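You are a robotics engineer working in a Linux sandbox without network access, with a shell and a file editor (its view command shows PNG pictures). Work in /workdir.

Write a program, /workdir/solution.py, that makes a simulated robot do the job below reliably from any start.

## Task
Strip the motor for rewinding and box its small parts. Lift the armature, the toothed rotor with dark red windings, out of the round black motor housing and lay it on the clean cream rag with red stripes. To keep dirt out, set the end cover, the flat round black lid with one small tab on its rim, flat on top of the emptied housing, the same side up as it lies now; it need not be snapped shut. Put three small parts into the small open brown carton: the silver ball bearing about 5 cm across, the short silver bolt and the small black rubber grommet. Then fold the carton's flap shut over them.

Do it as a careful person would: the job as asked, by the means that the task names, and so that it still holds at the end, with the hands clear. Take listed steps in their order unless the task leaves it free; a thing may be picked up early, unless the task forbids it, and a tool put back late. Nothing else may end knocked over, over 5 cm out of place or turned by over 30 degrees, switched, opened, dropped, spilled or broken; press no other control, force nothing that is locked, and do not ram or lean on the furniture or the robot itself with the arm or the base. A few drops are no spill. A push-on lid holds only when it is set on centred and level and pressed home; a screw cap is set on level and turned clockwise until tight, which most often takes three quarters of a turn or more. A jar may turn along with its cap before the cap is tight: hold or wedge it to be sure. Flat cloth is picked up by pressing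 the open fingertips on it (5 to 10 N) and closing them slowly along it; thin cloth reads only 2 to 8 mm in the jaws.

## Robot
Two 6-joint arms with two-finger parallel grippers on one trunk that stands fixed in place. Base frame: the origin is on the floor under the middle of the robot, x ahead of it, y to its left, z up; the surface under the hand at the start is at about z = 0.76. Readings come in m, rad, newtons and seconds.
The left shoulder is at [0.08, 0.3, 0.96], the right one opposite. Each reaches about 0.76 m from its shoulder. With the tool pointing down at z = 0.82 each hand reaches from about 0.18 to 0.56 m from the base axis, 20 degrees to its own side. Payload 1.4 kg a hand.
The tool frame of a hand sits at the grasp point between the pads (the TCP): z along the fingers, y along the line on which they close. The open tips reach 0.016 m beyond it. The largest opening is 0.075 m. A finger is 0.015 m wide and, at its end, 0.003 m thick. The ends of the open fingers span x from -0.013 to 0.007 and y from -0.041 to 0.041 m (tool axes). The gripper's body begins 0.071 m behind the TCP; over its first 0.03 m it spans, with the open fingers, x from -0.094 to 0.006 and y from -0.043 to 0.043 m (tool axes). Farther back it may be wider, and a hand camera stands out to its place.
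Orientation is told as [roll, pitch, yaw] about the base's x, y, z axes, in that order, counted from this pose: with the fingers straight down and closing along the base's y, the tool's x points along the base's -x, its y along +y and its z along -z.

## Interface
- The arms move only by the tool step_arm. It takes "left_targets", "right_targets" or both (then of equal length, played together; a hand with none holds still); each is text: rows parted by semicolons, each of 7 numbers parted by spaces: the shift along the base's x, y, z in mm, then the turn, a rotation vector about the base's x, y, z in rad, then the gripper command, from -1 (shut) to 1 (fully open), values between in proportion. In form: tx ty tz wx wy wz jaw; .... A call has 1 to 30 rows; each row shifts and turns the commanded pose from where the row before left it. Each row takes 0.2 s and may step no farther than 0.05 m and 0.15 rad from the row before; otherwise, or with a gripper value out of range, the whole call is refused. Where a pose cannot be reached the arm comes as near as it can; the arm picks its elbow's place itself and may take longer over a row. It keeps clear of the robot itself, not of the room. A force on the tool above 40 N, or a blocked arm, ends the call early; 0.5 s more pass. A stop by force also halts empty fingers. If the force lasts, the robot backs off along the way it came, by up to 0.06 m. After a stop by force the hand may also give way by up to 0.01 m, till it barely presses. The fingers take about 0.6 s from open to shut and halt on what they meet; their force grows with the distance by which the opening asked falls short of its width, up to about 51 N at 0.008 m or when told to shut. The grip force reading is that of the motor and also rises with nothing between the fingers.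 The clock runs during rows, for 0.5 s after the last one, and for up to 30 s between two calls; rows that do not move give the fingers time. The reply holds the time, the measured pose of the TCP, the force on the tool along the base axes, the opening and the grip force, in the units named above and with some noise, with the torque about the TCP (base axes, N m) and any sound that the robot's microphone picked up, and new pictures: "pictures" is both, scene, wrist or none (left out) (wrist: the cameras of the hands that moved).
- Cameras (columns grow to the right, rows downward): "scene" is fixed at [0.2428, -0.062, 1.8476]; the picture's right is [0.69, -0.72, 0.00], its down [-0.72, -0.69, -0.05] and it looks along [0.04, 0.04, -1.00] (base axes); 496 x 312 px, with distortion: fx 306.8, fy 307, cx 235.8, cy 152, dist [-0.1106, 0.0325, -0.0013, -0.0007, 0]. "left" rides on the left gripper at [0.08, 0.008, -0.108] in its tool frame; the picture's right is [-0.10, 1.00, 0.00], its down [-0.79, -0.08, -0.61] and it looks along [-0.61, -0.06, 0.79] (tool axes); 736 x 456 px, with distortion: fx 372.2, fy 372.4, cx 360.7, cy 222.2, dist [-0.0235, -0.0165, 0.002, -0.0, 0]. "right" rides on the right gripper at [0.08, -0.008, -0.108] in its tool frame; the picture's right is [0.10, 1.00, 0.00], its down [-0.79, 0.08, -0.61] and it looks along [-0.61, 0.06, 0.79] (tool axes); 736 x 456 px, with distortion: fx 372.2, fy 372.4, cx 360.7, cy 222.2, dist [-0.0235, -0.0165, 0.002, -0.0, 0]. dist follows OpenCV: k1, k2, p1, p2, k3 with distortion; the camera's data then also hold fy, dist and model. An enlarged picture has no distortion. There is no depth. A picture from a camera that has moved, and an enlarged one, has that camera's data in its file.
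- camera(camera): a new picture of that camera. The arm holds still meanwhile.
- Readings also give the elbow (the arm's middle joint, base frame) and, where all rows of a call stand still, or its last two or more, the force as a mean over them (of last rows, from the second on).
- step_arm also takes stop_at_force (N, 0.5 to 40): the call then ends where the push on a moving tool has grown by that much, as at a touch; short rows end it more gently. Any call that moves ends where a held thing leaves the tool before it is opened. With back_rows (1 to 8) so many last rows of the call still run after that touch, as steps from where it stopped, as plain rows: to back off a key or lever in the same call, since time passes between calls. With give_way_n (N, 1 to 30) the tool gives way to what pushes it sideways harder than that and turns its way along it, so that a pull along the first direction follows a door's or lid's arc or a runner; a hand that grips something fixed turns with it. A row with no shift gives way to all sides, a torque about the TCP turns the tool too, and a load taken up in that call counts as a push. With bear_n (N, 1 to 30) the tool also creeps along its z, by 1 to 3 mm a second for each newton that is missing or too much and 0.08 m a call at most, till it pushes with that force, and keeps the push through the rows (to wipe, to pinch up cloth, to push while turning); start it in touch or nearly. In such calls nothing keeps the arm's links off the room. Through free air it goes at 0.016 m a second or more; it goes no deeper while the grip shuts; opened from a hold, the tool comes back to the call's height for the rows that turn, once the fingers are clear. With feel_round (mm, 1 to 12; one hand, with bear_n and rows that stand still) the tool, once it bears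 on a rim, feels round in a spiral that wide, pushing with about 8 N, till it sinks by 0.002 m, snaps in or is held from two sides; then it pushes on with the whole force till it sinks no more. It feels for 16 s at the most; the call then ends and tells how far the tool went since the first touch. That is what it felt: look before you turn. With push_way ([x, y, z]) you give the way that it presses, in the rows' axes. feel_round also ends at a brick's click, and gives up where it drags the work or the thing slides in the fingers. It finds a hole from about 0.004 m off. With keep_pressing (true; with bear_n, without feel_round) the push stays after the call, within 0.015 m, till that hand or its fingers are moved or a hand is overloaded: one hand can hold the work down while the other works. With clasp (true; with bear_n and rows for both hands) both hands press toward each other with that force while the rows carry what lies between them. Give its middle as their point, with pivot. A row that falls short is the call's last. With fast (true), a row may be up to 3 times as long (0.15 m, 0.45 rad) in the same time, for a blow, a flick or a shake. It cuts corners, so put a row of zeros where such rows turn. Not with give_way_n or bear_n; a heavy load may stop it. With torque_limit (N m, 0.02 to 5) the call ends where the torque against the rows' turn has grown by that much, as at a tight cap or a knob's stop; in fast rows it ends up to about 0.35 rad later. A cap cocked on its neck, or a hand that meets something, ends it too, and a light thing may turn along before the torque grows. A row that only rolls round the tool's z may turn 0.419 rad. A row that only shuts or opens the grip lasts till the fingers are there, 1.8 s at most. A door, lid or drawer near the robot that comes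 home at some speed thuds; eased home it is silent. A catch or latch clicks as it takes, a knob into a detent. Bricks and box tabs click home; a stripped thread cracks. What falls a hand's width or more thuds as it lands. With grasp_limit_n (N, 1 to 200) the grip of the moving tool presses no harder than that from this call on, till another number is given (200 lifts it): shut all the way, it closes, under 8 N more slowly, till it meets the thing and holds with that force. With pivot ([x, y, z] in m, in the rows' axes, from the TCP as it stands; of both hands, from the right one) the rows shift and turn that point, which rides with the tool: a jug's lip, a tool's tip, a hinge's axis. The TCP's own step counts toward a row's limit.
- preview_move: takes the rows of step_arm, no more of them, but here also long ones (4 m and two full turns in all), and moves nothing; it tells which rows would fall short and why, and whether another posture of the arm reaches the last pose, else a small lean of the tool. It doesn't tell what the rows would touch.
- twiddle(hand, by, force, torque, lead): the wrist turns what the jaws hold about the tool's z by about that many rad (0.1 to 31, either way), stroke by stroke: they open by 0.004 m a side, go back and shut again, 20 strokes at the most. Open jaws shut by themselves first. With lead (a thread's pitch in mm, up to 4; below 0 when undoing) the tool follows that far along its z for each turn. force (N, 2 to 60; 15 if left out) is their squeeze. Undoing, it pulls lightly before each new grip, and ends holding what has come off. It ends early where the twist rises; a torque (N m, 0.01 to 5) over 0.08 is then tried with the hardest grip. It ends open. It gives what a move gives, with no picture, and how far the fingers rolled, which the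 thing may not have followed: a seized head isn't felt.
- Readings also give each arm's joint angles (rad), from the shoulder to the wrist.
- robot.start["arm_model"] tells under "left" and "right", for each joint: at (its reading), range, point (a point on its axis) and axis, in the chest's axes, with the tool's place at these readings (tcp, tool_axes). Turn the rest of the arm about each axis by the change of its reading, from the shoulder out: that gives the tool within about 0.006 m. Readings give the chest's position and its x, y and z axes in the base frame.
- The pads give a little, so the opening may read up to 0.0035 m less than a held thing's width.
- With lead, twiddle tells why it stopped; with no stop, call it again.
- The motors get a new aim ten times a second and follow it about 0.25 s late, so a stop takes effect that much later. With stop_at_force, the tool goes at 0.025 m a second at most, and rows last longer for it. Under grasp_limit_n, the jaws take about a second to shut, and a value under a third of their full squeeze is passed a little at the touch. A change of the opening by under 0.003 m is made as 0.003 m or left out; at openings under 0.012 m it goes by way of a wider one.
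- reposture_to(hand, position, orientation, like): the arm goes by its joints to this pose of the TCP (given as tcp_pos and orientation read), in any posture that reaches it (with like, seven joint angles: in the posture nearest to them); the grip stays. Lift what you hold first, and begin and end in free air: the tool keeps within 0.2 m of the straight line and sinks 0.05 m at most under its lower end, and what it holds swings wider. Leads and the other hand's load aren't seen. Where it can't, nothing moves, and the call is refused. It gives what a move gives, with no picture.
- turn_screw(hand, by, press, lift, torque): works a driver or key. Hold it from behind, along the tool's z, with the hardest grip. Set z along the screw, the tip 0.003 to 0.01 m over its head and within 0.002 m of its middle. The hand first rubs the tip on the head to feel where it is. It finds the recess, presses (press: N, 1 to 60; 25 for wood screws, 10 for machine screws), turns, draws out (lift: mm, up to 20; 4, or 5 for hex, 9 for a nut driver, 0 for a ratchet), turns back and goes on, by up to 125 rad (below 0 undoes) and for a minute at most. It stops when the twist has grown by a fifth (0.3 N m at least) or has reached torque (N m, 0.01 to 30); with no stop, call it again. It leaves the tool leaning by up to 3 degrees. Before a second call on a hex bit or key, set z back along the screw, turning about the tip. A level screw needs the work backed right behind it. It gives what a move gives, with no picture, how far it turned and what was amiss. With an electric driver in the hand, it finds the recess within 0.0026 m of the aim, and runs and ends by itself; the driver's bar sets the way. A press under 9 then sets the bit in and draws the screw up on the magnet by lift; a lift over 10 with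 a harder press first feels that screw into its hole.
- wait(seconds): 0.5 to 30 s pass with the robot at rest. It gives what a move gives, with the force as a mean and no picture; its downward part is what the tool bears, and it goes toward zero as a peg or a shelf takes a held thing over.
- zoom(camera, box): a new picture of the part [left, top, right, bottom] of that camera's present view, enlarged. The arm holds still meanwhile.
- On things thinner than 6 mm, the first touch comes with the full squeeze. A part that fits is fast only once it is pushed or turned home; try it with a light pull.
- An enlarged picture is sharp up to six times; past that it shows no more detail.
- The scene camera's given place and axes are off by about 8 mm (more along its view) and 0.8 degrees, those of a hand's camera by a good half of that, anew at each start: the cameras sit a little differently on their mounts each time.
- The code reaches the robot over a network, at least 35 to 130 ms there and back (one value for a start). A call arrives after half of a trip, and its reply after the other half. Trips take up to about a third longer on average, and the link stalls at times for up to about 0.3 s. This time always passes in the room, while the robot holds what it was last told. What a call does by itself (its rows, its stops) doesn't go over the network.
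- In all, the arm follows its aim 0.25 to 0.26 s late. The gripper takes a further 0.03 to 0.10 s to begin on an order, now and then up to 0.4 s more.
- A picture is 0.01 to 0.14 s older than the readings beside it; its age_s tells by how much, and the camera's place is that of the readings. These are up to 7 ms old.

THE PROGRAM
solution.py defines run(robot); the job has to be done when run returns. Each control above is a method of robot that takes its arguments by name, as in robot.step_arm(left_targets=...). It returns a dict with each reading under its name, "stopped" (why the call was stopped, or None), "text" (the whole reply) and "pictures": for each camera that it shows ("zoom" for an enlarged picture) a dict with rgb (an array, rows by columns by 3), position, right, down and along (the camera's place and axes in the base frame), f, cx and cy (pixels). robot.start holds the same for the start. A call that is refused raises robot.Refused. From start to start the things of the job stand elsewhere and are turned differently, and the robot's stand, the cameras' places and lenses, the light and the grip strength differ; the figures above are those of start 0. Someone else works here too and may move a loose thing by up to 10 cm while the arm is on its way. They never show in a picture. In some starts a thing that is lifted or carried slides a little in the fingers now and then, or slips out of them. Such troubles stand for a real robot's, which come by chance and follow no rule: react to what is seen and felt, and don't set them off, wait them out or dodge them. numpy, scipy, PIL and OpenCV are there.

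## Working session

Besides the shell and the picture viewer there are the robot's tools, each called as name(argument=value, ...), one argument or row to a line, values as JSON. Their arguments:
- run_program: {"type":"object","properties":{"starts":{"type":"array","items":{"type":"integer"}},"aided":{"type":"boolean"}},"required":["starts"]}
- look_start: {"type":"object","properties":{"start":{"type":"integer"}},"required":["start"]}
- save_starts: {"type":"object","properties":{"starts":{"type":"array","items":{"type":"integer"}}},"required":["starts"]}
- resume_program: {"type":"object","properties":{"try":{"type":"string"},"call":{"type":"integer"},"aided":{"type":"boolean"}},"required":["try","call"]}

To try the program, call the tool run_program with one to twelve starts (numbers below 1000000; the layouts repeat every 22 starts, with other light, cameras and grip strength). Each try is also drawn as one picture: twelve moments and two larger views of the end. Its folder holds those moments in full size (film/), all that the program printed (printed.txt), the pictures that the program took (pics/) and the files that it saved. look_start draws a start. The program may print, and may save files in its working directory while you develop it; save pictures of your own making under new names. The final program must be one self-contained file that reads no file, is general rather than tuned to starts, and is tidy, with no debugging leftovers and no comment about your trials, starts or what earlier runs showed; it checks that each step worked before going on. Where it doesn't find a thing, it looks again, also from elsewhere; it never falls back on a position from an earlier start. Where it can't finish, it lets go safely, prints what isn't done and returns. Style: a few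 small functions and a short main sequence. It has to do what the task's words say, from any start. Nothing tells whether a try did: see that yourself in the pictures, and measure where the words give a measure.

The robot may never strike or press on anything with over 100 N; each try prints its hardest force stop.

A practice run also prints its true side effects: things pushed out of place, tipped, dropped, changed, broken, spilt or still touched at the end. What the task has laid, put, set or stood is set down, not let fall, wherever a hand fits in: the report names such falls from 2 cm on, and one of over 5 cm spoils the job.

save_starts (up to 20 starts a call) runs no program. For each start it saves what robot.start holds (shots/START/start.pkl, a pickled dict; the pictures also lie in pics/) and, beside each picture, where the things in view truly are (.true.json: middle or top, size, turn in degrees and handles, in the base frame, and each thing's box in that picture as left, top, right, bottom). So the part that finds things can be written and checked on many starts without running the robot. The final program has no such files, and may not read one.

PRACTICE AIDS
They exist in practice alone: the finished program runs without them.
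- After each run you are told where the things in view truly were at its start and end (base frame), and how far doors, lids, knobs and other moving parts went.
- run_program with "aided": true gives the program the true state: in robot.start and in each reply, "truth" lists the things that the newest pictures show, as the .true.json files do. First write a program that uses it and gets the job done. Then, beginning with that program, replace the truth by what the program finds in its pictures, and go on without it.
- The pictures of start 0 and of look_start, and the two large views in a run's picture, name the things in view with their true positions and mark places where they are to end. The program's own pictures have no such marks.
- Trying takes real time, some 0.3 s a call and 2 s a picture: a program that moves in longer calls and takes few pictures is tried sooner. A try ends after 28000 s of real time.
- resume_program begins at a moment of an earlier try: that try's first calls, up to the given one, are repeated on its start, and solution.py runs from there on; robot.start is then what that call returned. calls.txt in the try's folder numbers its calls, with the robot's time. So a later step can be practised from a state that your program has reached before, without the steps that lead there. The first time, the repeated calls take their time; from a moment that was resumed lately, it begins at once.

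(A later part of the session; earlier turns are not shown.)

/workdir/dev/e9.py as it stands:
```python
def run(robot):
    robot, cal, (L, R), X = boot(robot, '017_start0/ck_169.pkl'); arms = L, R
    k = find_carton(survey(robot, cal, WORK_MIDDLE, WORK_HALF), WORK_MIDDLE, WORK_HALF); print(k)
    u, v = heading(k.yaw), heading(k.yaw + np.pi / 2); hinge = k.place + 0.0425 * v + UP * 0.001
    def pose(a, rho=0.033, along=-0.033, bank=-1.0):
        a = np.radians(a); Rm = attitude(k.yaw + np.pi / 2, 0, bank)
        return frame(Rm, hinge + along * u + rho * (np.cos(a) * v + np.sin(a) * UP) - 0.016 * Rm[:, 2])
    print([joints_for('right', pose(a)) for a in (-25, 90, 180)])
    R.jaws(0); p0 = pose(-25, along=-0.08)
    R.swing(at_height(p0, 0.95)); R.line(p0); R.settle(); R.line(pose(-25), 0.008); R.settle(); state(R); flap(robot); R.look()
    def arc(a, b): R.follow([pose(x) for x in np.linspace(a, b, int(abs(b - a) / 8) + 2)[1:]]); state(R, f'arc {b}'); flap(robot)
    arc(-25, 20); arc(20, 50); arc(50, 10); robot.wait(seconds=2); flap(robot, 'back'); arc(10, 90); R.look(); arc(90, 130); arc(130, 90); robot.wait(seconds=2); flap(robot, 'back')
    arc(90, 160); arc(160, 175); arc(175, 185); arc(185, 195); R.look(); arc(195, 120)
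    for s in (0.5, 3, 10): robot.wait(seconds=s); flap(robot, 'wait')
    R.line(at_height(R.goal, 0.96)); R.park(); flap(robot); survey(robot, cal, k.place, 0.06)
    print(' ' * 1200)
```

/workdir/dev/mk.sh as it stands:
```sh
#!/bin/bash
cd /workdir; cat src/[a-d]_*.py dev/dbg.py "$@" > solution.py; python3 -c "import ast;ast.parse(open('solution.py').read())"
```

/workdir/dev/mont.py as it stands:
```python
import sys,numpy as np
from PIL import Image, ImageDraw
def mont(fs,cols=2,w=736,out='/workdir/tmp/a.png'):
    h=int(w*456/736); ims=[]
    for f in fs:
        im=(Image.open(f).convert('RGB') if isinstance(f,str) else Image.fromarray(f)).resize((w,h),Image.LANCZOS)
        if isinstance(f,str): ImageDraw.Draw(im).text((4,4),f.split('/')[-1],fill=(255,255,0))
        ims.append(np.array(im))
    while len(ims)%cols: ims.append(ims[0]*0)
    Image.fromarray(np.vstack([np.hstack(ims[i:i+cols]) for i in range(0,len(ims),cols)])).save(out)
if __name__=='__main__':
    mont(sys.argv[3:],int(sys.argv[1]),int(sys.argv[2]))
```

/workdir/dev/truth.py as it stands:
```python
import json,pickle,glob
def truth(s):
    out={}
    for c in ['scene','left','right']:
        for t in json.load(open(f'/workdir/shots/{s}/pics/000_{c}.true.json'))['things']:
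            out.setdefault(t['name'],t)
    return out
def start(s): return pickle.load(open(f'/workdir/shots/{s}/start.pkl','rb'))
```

View /workdir/tmp/a.png

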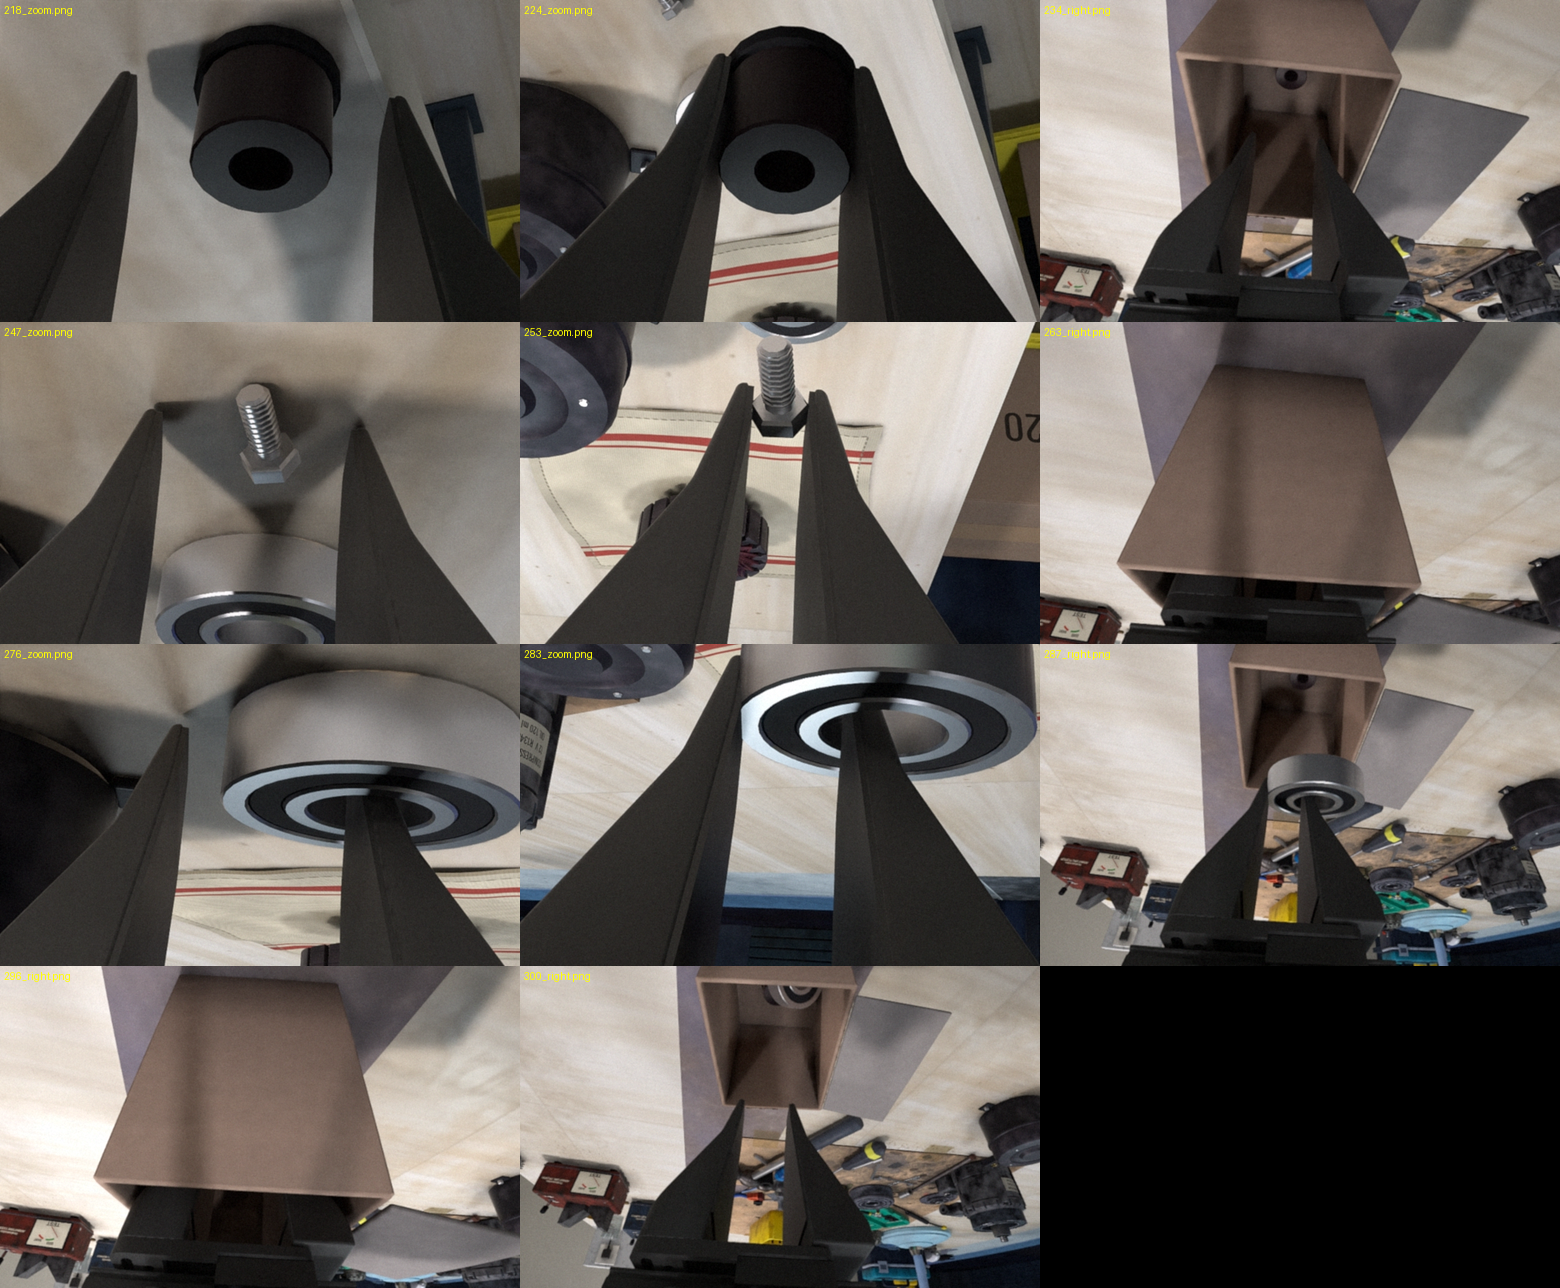

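```bash
cd /workdir; sed -i "s#017_start0/ck_169.pkl#019_start0/ck_266.pkl#; s/rho=0.033, along=-0.033, bank=-1.0/rho=0.04, along=-0.03, bank=-1.1/; s/pose(-25/pose(-30/g; s/arc(-25/arc(-30/" dev/e9.py; dev/mk.sh dev/e9.py
```

```text
(no output)
```

resume_program(
  try="runs/019_start0",
  call=97,
  aided=true,
)

```text
start 0: the program ran to its end; ended at 183 s after 55 calls; force stops 0; side effects: armature is still touched; picture: runs/020_start0/film.png
truly, at the start (base frame, m): motor armature middle [0.43, 0.23, 0.797], turned -90.0 degrees; clean cream rag middle [0.373, 0.438, 0.761], its own corners [[0.266, 0.535, 0.761], [0.275, 0.338, 0.761], [0.473, 0.345, 0.762], [0.465, 0.542, 0.761]], 100% lying open; motor end cover middle [0.471, 0.05, 0.774], turned -90.0 degrees; motor housing middle [0.43, 0.224, 0.783], turned -90.0 degrees; old bearing middle [0.323, 0.235, 0.767], turned 167.0 degrees; small open carton middle [0.336, -0.17, 0.817], turned 10.0 degrees; rubber grommet middle [0.238, 0.114, 0.771], turned -132.0 degrees; short bolt middle [0.324, 0.165, 0.764], turned -77.0 degrees; carton flap middle [0.325, -0.104, 0.881], turned to 11.7 degrees (shut 180.0, open 0.0); air-con compressor middle [0.622, 0.345, 0.833], turned -90.0 degrees; small pry bar middle [0.675, 0.291, 0.767], turned 4.0 degrees; grey screwdriver middle [0.648, 0.061, 0.776], turned -13.0 degrees; extension bar middle [0.648, 0.101, 0.768], turned -22.0 degrees; small spanner middle [0.71, 0.238, 0.765], turned -30.0 degrees; small hex key middle [0.715, 0.215, 0.766], turned -92.0 degrees; medium hex key middle [0.679, 0.151, 0.766], turned -160.0 degrees
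truly, at the end (base frame, m): motor armature middle [0.433, 0.237, 0.918], turned -89.0 degrees; clean cream rag middle [0.373, 0.438, 0.761], its own corners [[0.266, 0.535, 0.761], [0.275, 0.338, 0.761], [0.473, 0.345, 0.762], [0.465, 0.542, 0.761]], 100% lying open; motor end cover middle [0.471, 0.05, 0.774], turned -90.0 degrees; motor housing middle [0.43, 0.224, 0.783], turned -90.0 degrees; old bearing middle [0.323, 0.235, 0.767], turned 167.0 degrees; small open carton middle [0.336, -0.17, 0.817], turned 10.0 degrees; rubber grommet middle [0.238, 0.114, 0.771], turned -132.0 degrees; short bolt middle [0.324, 0.165, 0.764], turned -77.0 degrees; carton flap middle [0.325, -0.104, 0.881], turned to 11.7 degrees (shut 180.0, open 0.0); air-con compressor middle [0.622, 0.345, 0.833], turned -90.0 degrees; grey screwdriver middle [0.648, 0.061, 0.776], turned -13.0 degrees; small pry bar middle [0.675, 0.291, 0.767], turned 4.0 degrees; extension bar middle [0.648, 0.101, 0.768], turned -22.0 degrees; vice jaw middle [0.38, -0.718, 0.83], slid to -0.0 (shut 0.0, open 0.08); medium hex key middle [0.679, 0.151, 0.766], turned -160.0 degrees; small hex key middle [0.715, 0.215, 0.766], turned -92.0 degrees
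truly, parts that move: carton flap turns from 180 (shut) to 0 (open) degrees: 11.7 at the start, 11.7 to 11.7 on the way, 11.7 at the end; vice jaw slides from 0 (shut) to 80 (open) mm: -0 at the start, -0 to -0 on the way, -0 at the end; vice screw bar turns from 0 (shut) to 200 (open) degrees: -0 at the start, -0 to -0 on the way, -0 at the end; compressor shaft turns from 0 (shut) to 360 (open) degrees: -0 at the start, -0 to -0 on the way, -0 at the end
. 0.] [0. 0. 0.] F [-8.2, -13.4, -0.8] open 0.0 39.3 None []
   FLAP  11.7 [0.336, -0.17, 0.817] 10.0 0
arc 90 right t 151.6 pos [509.73 124.68 907.38] err [0. 0. 0.] [0. 0. 0.] F [-3.8, -8.8, -0.3] open 0.0 39.0 None []
   FLAP  11.7 [0.336, -0.17, 0.817] 10.0 0
   FLAP back 11.7 [0.336, -0.17, 0.817] 10.0 0
arc 160 right t 155.2 pos [509.64 124.88 907.38] err [0. 0. 0.] [0. 0. 0.] F [-4.1, -7.8, 0.7] open 0.0 39.5 None []
   FLAP  11.7 [0.336, -0.17, 0.817] 10.0 0
arc 175 right t 156.0 pos [509.64 124.88 907.38] err [0. 0. 0.] [0. 0. 0.] F [-4.4, -8.5, -0.1] open 0.0 39.2 None []
   FLAP  11.7 [0.336, -0.17, 0.817] 10.0 0
arc 185 right t 156.9 pos [509.64 124.88 907.38] err [0. 0. 0.] [0. 0. 0.] F [-3.6, -8.9, -0.8] open 0.0 39.0 None []
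   FLAP  11.7 [0.336, -0.17, 0.817] 10.0 0
arc 195 right t 157.7 pos [509.55 124.98 907.39] err [0. 0. 0.] [0. 0. 0.] F [-3.7, -7.5, -0.6] open 0.0 39.4 None []
   FLAP  11.7 [0.336, -0.17, 0.817] 10.0 0
arc 120 right t 159.4 pos [509.55 125.08 907.38] err [0. 0. 0.] [0. 0. 0.] F [-3.7, -7.8, -0.2] open 0.0 39.1 None []
   FLAP  11.7 [0.336, -0.17, 0.817] 10.0 0
   FLAP wait 11.7 [0.336, -0.17, 0.817] 10.0 0
   FLAP wait 11.7 [0.336, -0.17, 0.817] 10.0 0
   FLAP wait 11.7 [0.336, -0.17, 0.817] 10.0 0
   FLAP  11.7 [0.336, -0.17, 0.817] 10.0 0
```

resume_program(
  try="runs/019_start0",
  call=266,
  aided=true,
)

```text
start 0: the program ran to its end; ended at 400 s after 57 calls; force stops 0; side effects: none; picture: runs/021_start0/film.png
truly, at the start (base frame, m): motor armature middle [0.43, 0.23, 0.797], turned -90.0 degrees; clean cream rag middle [0.373, 0.438, 0.761], its own corners [[0.266, 0.535, 0.761], [0.275, 0.338, 0.761], [0.473, 0.345, 0.762], [0.465, 0.542, 0.761]], 100% lying open; motor end cover middle [0.471, 0.05, 0.774], turned -90.0 degrees; motor housing middle [0.43, 0.224, 0.783], turned -90.0 degrees; old bearing middle [0.323, 0.235, 0.767], turned 167.0 degrees; small open carton middle [0.336, -0.17, 0.817], turned 10.0 degrees; rubber grommet middle [0.238, 0.114, 0.771], turned -132.0 degrees; short bolt middle [0.324, 0.165, 0.764], turned -77.0 degrees; carton flap middle [0.325, -0.104, 0.881], turned to 11.7 degrees (shut 180.0, open 0.0); air-con compressor middle [0.622, 0.345, 0.833], turned -90.0 degrees; small pry bar middle [0.675, 0.291, 0.767], turned 4.0 degrees; grey screwdriver middle [0.648, 0.061, 0.776], turned -13.0 degrees; extension bar middle [0.648, 0.101, 0.768], turned -22.0 degrees; small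 spanner middle [0.71, 0.238, 0.765], turned -30.0 degrees; small hex key middle [0.715, 0.215, 0.766], turned -92.0 degrees; medium hex key middle [0.679, 0.151, 0.766], turned -160.0 degrees
truly, at the end (base frame, m): motor armature middle [0.373, 0.437, 0.793], turned -90.0 degrees; clean cream rag middle [0.373, 0.438, 0.761], its own corners [[0.266, 0.535, 0.761], [0.275, 0.338, 0.761], [0.473, 0.345, 0.762], [0.465, 0.542, 0.761]], 100% lying open; motor end cover middle [0.441, 0.23, 0.82], turned -91.0 degrees; motor housing middle [0.431, 0.225, 0.783], turned -90.0 degrees; small open carton middle [0.348, -0.173, 0.817], turned 5.0 degrees; carton flap middle [0.347, -0.155, 0.876], turned to 180.0 degrees (shut 180.0, open 0.0); vice jaw middle [0.38, -0.718, 0.83], slid to -0.0 (shut 0.0, open 0.08); vice screw bar middle [0.38, -0.793, 0.806], turned to -0.0 degrees (shut 0.0, open 200.0); six-hundred-millimetre wiper pack middle [0.131, 1.006, 1.07], turned 0.0 degrees; six-hundred-millimetre wiper pack middle [0.213, 1.002, 1.07], turned 0.0 degrees; six-hundred-millimetre wiper pack middle [-0.033, 1.006, 1.07], turned 0.0 degrees
truly, parts that move: carton flap turns from 180 (shut) to 0 (open) degrees: 11.7 at the start, 11.7 to 180 on the way, 180 at the end; vice jaw slides from 0 (shut) to 80 (open) mm: -0 at the start, -0 to -0 on the way, -0 at the end; vice screw bar turns from 0 (shut) to 200 (open) degrees: -0 at the start, -0 to -0 on the way, -0 at the end; compressor pulley seat turns from 0 (shut) to 360 (open) degrees: 0 at the start, 0 to 0 on the way, 0 at the end; compressor shaft turns from 0 (shut) to 360 (open) degrees: -0 at the start, -0 to -0 on the way, -0 at the end
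 t 364.5 pos [ 267.04 -149.86  919.43] err [-0.46 -1.59 -3.83] [-0.54  0.23  0.29] F [0.8, -1.2, -2.1] open 0.0007 0.1 None []
   FLAP  147.7 [0.345, -0.174, 0.817] 5.0 0
   FLAP back 147.7 [0.345, -0.174, 0.817] 5.0 0
arc 160 right t 369.7 pos [ 273.1  -187.86  895.94] err [-1.25 -2.63 -1.  ] [-0.57  0.28  0.04] F [-1.3, 0.1, 2.4] open 0.0007 0.0 None []
   FLAP  174.2 [0.345, -0.174, 0.817] 5.0 0
arc 175 right t 370.7 pos [ 276.05 -187.57  890.57] err [ 1.29 -0.11  3.83] [ 0.23 -0.6  -0.21] F [-2.5, 0.0, 4.2] open 0.0007 0.1 None ['heard: thud']
   FLAP  180.0 [0.345, -0.174, 0.817] 5.0 0
arc 185 right t 371.8 pos [ 277.91 -185.48  889.36] err [3.15 1.98 9.59] [ 0.91 -1.79 -1.03] F [-0.6, -1.7, 4.6] open 0.0003 0.0 None []
   FLAP  180.0 [0.347, -0.173, 0.817] 5.0 0
arc 195 right t 372.6 pos [ 278.11 -185.36  889.2 ] err [0. 0. 0.] [0. 0. 0.] F [-1.3, -1.5, 6.1] open 0.0003 0.0 None []
   FLAP  180.0 [0.347, -0.173, 0.817] 5.0 0
arc 120 right t 374.5 pos [ 278.7  -185.3   888.25] err [0. 0. 0.] [0. 0. 0.] F [-3.4, -0.5, 2.0] open 0.0002 0.0 None []
   FLAP  180.0 [0.348, -0.173, 0.817] 5.0 0
   FLAP wait 180.0 [0.348, -0.173, 0.817] 5.0 0
   FLAP wait 180.0 [0.348, -0.173, 0.817] 5.0 0
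   FLAP wait 180.0 [0.348, -0.173, 0.817] 5.0 0
   FLAP  180.0 [0.348, -0.173, 0.817] 5.0 0
```

```bash
cd /workdir; R=runs/$(ls -t runs | head -1); echo $R; cat $R/printed.txt | cut -c1-200 | head -16
```

```text
runs/021_start0
Found(score=0.7473743686639733, place=array([ 0.32, -0.18,  0.88]), yaw=np.float64(0.1832595714594046))
[array([ 1.34,  0.09,  2.8 , -0.42, -0.96, -0.76]), array([ 1.26, -0.36,  2.83, -0.07, -0.9 , -0.87]), array([ 1.13, -0.32,  3.07, -0.46, -0.81, -1.01])]
 right t 349.3 pos [ 211.89 -122.7   869.48] err [0. 0. 0.] [0. 0. 0.] F [1.0, 0.4, 2.8] open 0.0007 0.1 None []
   FLAP  11.7 [0.336, -0.175, 0.817] 12.0 0
arc 20 right t 351.0 pos [ 218.91 -121.53  869.45] err [0. 0. 0.] [0. 0. 0.] F [-0.2, -1.8, 3.1] open 0.0007 0.1 None []
   FLAP  11.7 [0.336, -0.175, 0.817] 12.0 0
arc 50 right t 352.6 pos [ 262.48 -123.34  913.4 ] err [-0.33 -0.35 -0.5 ] [ 0.27  0.03 -0.06] F [-1.2, 3.9, -0.5] open 0.0007 0.0 None []
   FLAP  63.6 [0.345, -0.174, 0.817] 5.0 0
arc 10 right t 354.5 pos [ 259.83 -112.41  886.32] err [-0.5  -2.86 -3.88] [-0.87  0.36  0.07] F [1.5, -2.0, 0.8] open 0.0007 0.1 None []
   FLAP  63.6 [0.345, -0.174, 0.817] 5.0 0
   FLAP back 63.6 [0.345, -0.174, 0.817] 5.0 0
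arc 90 right t 360.0 pos [ 267.63 -148.5   924.41] err [ 0.13 -0.22  1.16] [ 0.2  -0.1   0.17] F [0.1, 4.3, -0.8] open 0.0007 0.1 None []
   FLAP  105.3 [0.345, -0.174, 0.817] 5.0 0
arc 130 right t 362.7 pos [ 272.32 -174.21  915.79] err [ 0.14 -0.66  1.89] [ 0.03 -0.01 -0.17] F [-0.9, 5.7, 0.3] open 0.0007 0.1 None []
   FLAP  145.1 [0.345, -0.174, 0.817] 5.0 0
arc 90 right t 364.5 pos [ 267.04 -149.86  919.43] err [-0.46 -1.59 -3.83] [-0.54  0.23  0.29] F [0.8, -1.2, -2.1] open 0.0007 0.1 None []
```

```bash
cd /workdir; P=runs/021_start0/pics; python3 dev/mont.py 2 620 $(ls $P/*zoom.png | tail -1) $(ls $P/*right.png | tail -2) runs/021_start0/film/$(ls runs/021_start0/film | sed -n 8p); cat > tmp/g.py <<'EOF'
import sys; sys.path.insert(0,'dev')
from truth import truth
import numpy as np
for s in range(22):
    T={}
    for k in (s,s+22):
        if k<40: T.update(truth(k))
    f=lambda n: '%4d,%4d'%tuple(np.array(T[n]['centre'][:2])*1000) if n in T else '    -    '
    y=lambda n,o=0: '%4d'%((T[n]['yaw']+o+180)%360-180) if n in T else '   -'
    print('%2d'%s,'arm',f('motor armature'),'cov',f('motor end cover'),y('motor end cover',90),'brg',f('old bearing'),'blt',f('short bolt'),'grm',f('rubber grommet'),'box',f('small open carton'),y('small open carton',90))
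EOF
python3 tmp/g.py
```

```text
 0 arm  430, 230 cov  471,  50    0 brg  323, 235 blt  324, 165 grm  238, 114 box  336,-170  100
 1 arm  480, 180 cov  521,   0    0 brg  321, 185 blt  394,  71 grm  395,   9 box  324,-103 -169
 2 arm  480, 230 cov  461,   4  -90 brg  333, 287 blt     -     grm  380,  10 box  402,-218   95
 3 arm  430, 180 cov  471,   0    0 brg  286, 226 blt     -     grm  279, -74 box  368,-240  -44
 4 arm  530, 230 cov  571,  50    0 brg  397, 284 blt  381, 197 grm  521, 133 box  380,-122 -146
 5 arm  480, 230 cov  455,  65   80 brg  308, 238 blt  386, 262 grm  284,  44 box  339,-125  -44
 6 arm  480, 230 cov  438,  54  -81 brg  371, 208 blt  447, 140 grm  314,  87 box  420,-124   -4
 7 arm  430, 230 cov  471,  50    0 brg  257, 299 blt     -     grm  287, 112 box  388,-130 -115
 8 arm  430, 230 cov  471,  50    0 brg  263, 215 blt  313,  95 grm  369, 103 box  319,-186  156
 9 arm  480, 230 cov  521,  50    0 brg  298, 201 blt  369, 175 grm  306,  14 box  411,-139    5
10 arm  480, 230 cov  521,  50    0 brg  311, 164 blt     -     grm  372, 131 box  356, -98 -148
11 arm  430, 230 cov  396,  51   87 brg  321, 297 blt     -     grm  299, 113 box  381,-108 -148
12 arm  430, 230 cov  418,  65   93 brg  254, 282 blt  327, 164 grm  245,  87 box  396,-222 -102
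13 arm  430, 230 cov  373,  -8  -19 brg  314, 237 blt     -     grm  384, 119 box  276,-165   87
14 arm  430, 180 cov  388,  -7 -109 brg  285, 142 blt     -     grm  365,  92 box  403,-233  -91
15 arm  430, 230 cov  471,  50    0 brg  306, 235 blt  431, 147 grm  257, 165 box  307,-104  -88
16 arm  430, 230 cov  398,  71   76 brg  325, 234 blt  345, 181 grm  253,  -7 box  328,-137   65
17 arm  430, 230 cov  471,  50    0 brg  263, 241 blt     -     grm  350,   4 box  371,-160  152
18 arm  480, 230 cov  521,  50    0 brg  363, 264 blt  476, 121 grm  421,   2 box  461,-190   18
19 arm  430, 230 cov  471,  50    0 brg  242, 234 blt  344, 264 grm  317,  -5 box  284,-173   61
20 arm  430, 230 cov  416,  58   87 brg  243, 177 blt     -     grm  260,  61 box  280, -92 -107
21 arm  430, 180 cov  471,   0    0 brg  314, 189 blt  330, 122 grm  322,  64 box  292,-163   71
```

View /workdir/tmp/a.png

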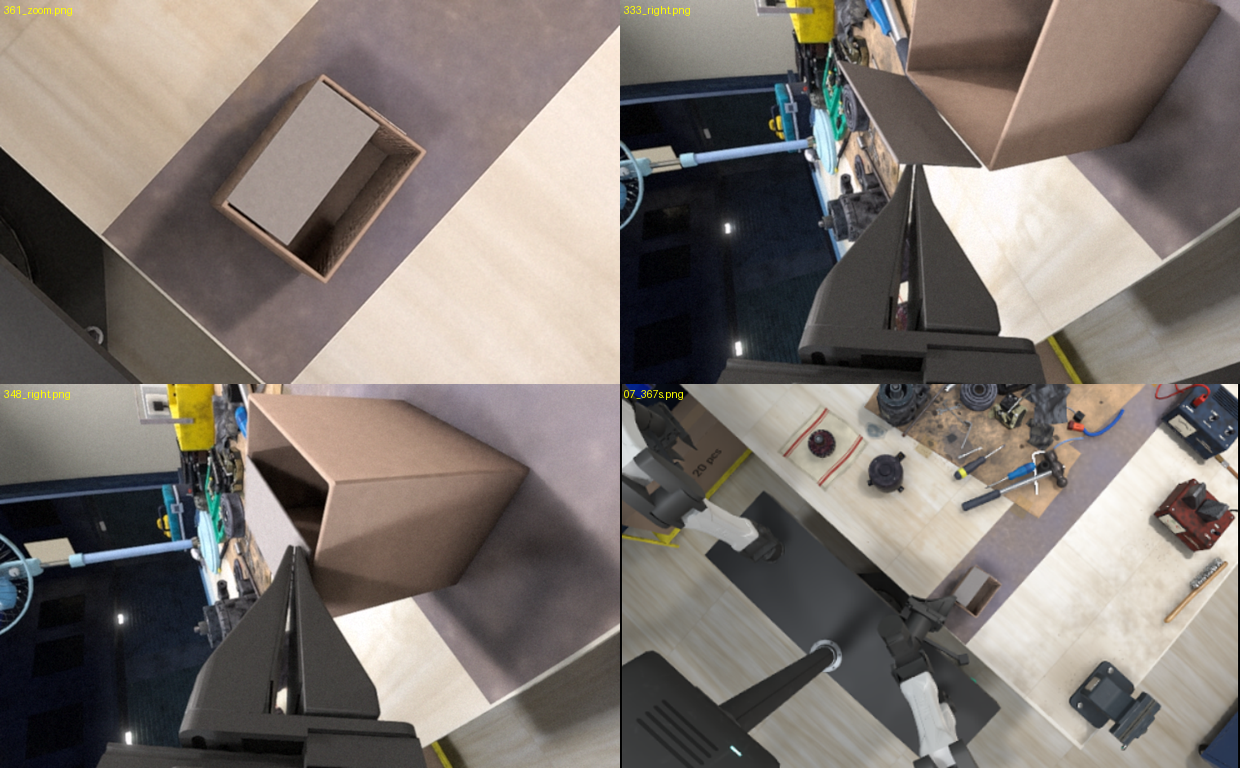

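```bash
cd /workdir; ls; ls src dev; wc -l src/*.py; cat src/a_geometry.py
```

```text
dev
pics
runs
shots
solution.py
src
start0
tmp
dev:
ba.py
ba2.py
dbg.py
e1.py
e10.py
e2.py
e3.py
e4.py
e5.py
e6.py
e7.py
e7b.py
e8.py
e9.py
fit.py
fr.py
kin.py
lib0.py
mk.sh
mont.py
off.py
plot.py
tc.py
tf.py
tips.py
truth.py

src:
a_geometry.py
b_calibration.py
c_arms.py
d_finding.py
  175 src/a_geometry.py
  135 src/b_calibration.py
  187 src/c_arms.py
  194 src/d_finding.py
  691 total
"""Strip the motor and box its small parts."""
from collections import namedtuple

import cv2
import numpy as np
from scipy.optimize import least_squares
from scipy.spatial.transform import Rotation

TABLE = 0.76
UP = np.array([0.0, 0.0, 1.0])
SIDES = {"left": 1, "right": -1}


class Trouble(Exception):
    """A step did not work out."""


# ---------------------------------------------------------------- geometry

def turn(vector):
    return cv2.Rodrigues(np.asarray(vector, float))[0]


def turn_between(a, b):
    return Rotation.from_matrix(b[:3, :3] @ a[:3, :3].T).as_rotvec()


def frame(rotation=np.eye(3), position=(0, 0, 0)):
    pose = np.eye(4)
    pose[:3, :3], pose[:3, 3] = rotation, position
    return pose


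def apply(pose, points):
    return np.asarray(points) @ pose[:3, :3].T + pose[:3, 3]


def shifted(pose, shift):
    return frame(pose[:3, :3], pose[:3, 3] + shift)


def at_height(pose, z):
    return shifted(pose, UP * (z - pose[2, 3]))


def heading(angle):
    return np.array([np.cos(angle), np.sin(angle), 0.0])


def attitude(yaw, tilt=0.0, bank=0.0):
    """Fingers down, camera opposite to yaw; tilt swings the tips toward yaw, bank to its left."""
    return turn([0, 0, yaw]) @ turn([0, -tilt, 0]) @ turn([bank, 0, 0]) @ np.diag([-1.0, 1, -1])


# Joints: swivel, shoulder, elbow, wrist pitch, wrist yaw, roll.
UPPER, FORE, FORE_BEND, WRIST, OUTSET = 0.264, 0.2522, 0.2396, 0.074, 0.02
WRIST_TO_TCP = np.array([0.044, 0.0, 0.1665])
JOINT_LOW = np.array([-2.4, -1.3, 0.55, -1.4, -1.4, -1.98])
JOINT_HIGH = np.array([2.4, 1.95, 2.85, 1.43, 1.4, 1.98])


def arm_base(side):
    return np.array([0.06, 0.3 * SIDES[side], 0.96])


def tool_pose(side, joints):
    swivel, shoulder, elbow, pitch, yaw, roll = joints
    angles = np.array([shoulder, shoulder + elbow - FORE_BEND, shoulder + elbow + pitch])
    links = np.array([UPPER, FORE, WRIST])
    plane = turn([0, 0, swivel])
    wrist = arm_base(side) + plane @ [OUTSET + links @ np.sin(angles), 0, links @ np.cos(angles)]
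    rotation = plane @ turn([0, angles[2], 0]) @ turn([-yaw, 0, 0]) @ turn([0, 0, roll])
    return frame(rotation, wrist + rotation @ WRIST_TO_TCP)


def joints_for(side, pose):
    """Joint angles for a tool pose; the elbow comes out stretched where it is too far."""
    wrist = pose[:3, 3] - pose[:3, :3] @ WRIST_TO_TCP - arm_base(side)
    swivel = np.arctan2(wrist[1], wrist[0])
    local = turn([0, 0, -swivel]) @ pose[:3, :3]
    total = np.arctan2(local[0, 2], local[2, 2]) % (2 * np.pi)
    out = np.hypot(*wrist[:2]) - OUTSET - WRIST * np.sin(total)
    rise = wrist[2] - WRIST * np.cos(total)
    bend = np.arccos(np.clip((out ** 2 + rise ** 2 - UPPER ** 2 - FORE ** 2) / (2 * UPPER * FORE), -1, 1))
    shoulder = np.arctan2(out, rise) - np.arctan2(FORE * np.sin(bend), UPPER + FORE * np.cos(bend))
    elbow = bend + FORE_BEND
    across = np.array([np.cos(total), 0, -np.sin(total)]) @ local
    return np.array([swivel, shoulder, elbow, total - shoulder - elbow,
                     np.arcsin(np.clip(local[1, 2], -1, 1)), np.arctan2(-across[1], across[0])])


def gravity_levers(joints):
    """Rough share of its greatest gravity load that each joint bears."""
    _, shoulder, elbow, pitch, yaw, _ = joints
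    total = shoulder + elbow + pitch
    hand = np.sin(total) * np.cos(yaw)
    fore = 0.75 * np.sin(shoulder + elbow - FORE_BEND) + 0.25 * hand
    return np.array([0, 0.6 * np.sin(shoulder) + 0.5 * fore, fore, hand, np.sin(yaw), 0])


# ---------------------------------------------------------------- pictures

class View:
    """A picture with the pose of its camera."""

    def __init__(self, picture):
        self.rgb = picture["rgb"]
        axes = np.column_stack([picture["right"], picture["down"], picture["along"]])
        self.given = frame(Rotation.from_matrix(axes).as_matrix(), picture["position"])
        self.pose = self.given
        self.lens = np.array([[picture["f"], 0, picture["cx"]],
                              [0, picture.get("fy", picture["f"]), picture["cy"]], [0, 0, 1]])
        self.dist = np.array(picture.get("dist", np.zeros(5)), float)
        self.free = np.ones(self.rgb.shape[:2], np.uint8)

    def project(self, points):
        local = (np.asarray(points) - self.pose[:3, 3]) @ self.pose[:3, :3]
        depth = np.maximum(local[..., 2], 1e-4)
        x, y = local[..., 0] / depth, local[..., 1] / depth
        k1, k2, p1, p2, _ = self.dist
        r2 = np.minimum(x * x + y * y, 2.0)
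        scale = 1 + k1 * r2 + k2 * r2 * r2
        u = x * scale + 2 * p1 * x * y * (r2 < 2) + p2 * (r2 + 2 * x * x) * (r2 < 2)
        v = y * scale + 2 * p2 * x * y * (r2 < 2) + p1 * (r2 + 2 * y * y) * (r2 < 2)
        return np.stack([u, v], -1) * np.diag(self.lens)[:2] + self.lens[:2, 2]

    def rays(self, pixels):
        """Unit rays in the camera's own axes."""
        flat = cv2.undistortPoints(np.asarray(pixels, float).reshape(-1, 1, 2), self.lens, self.dist)[:, 0]
        rays = np.column_stack([flat, np.ones(len(flat))])
        return rays / np.linalg.norm(rays, axis=1, keepdims=True)

    def sample(self, points):
        """Colours at a 2-D array of points, and each one's weight (0 where it is not in sight)."""
        u, v = np.moveaxis(self.project(points).clip(-9, 9999).astype(np.float32), -1, 0)
        rows, columns = self.free.shape
        inset = np.minimum(np.minimum(u, columns - 1 - u), np.minimum(v, rows - 1 - v)).clip(0)
        colours = cv2.remap(self.rgb.astype(np.float32), u, v, cv2.INTER_LINEAR)
        return colours, inset * cv2.remap(self.free, u, v, cv2.INTER_NEAREST)


class Mosaic:
    """Enlarged parts of the scene camera's view, read like one picture."""

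    def __init__(self, views, wood):
        self.views, self.pose, self.wood = views, views[0].pose, wood

    def sample(self, points):
        colours, weights = np.zeros(points.shape, np.float32), np.zeros(points.shape[:2], np.float32)
        for view in self.views:
            colour, weight = view.sample(points)
            colours += colour * weight[..., None]
            weights += weight
        return colours / np.maximum(weights, 1e-6)[..., None], weights


def grid(centre, half, z, step):
    """Level lattice of points; rows run along x and columns along y."""
    half = np.broadcast_to(half, 2)
    x, y = (centre[i] + step * np.arange(-round(half[i] / step), round(half[i] / step) + 1) for i in (0, 1))
    return np.stack(np.broadcast_arrays(x[:, None], y[None], z), -1)


def blur(image, sigma):
    return cv2.GaussianBlur(image.astype(np.float32), (0, 0), sigma)


def peak(scores):
    """Best score and its place, to a fraction of a cell (None at the border)."""
    i, j = np.unravel_index(scores.argmax(), scores.shape)
    if not (0 < i < scores.shape[0] - 1 and 0 < j < scores.shape[1] - 1):
        return scores[i, j], None
    lines = scores[i - 1:i + 2, j], scores[i, j - 1:j + 2]
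    return scores[i, j], np.array([i, j]) + [0.5 * (a - c) / min(a - 2 * b + c, -1e-9) for a, b, c in lines]
```

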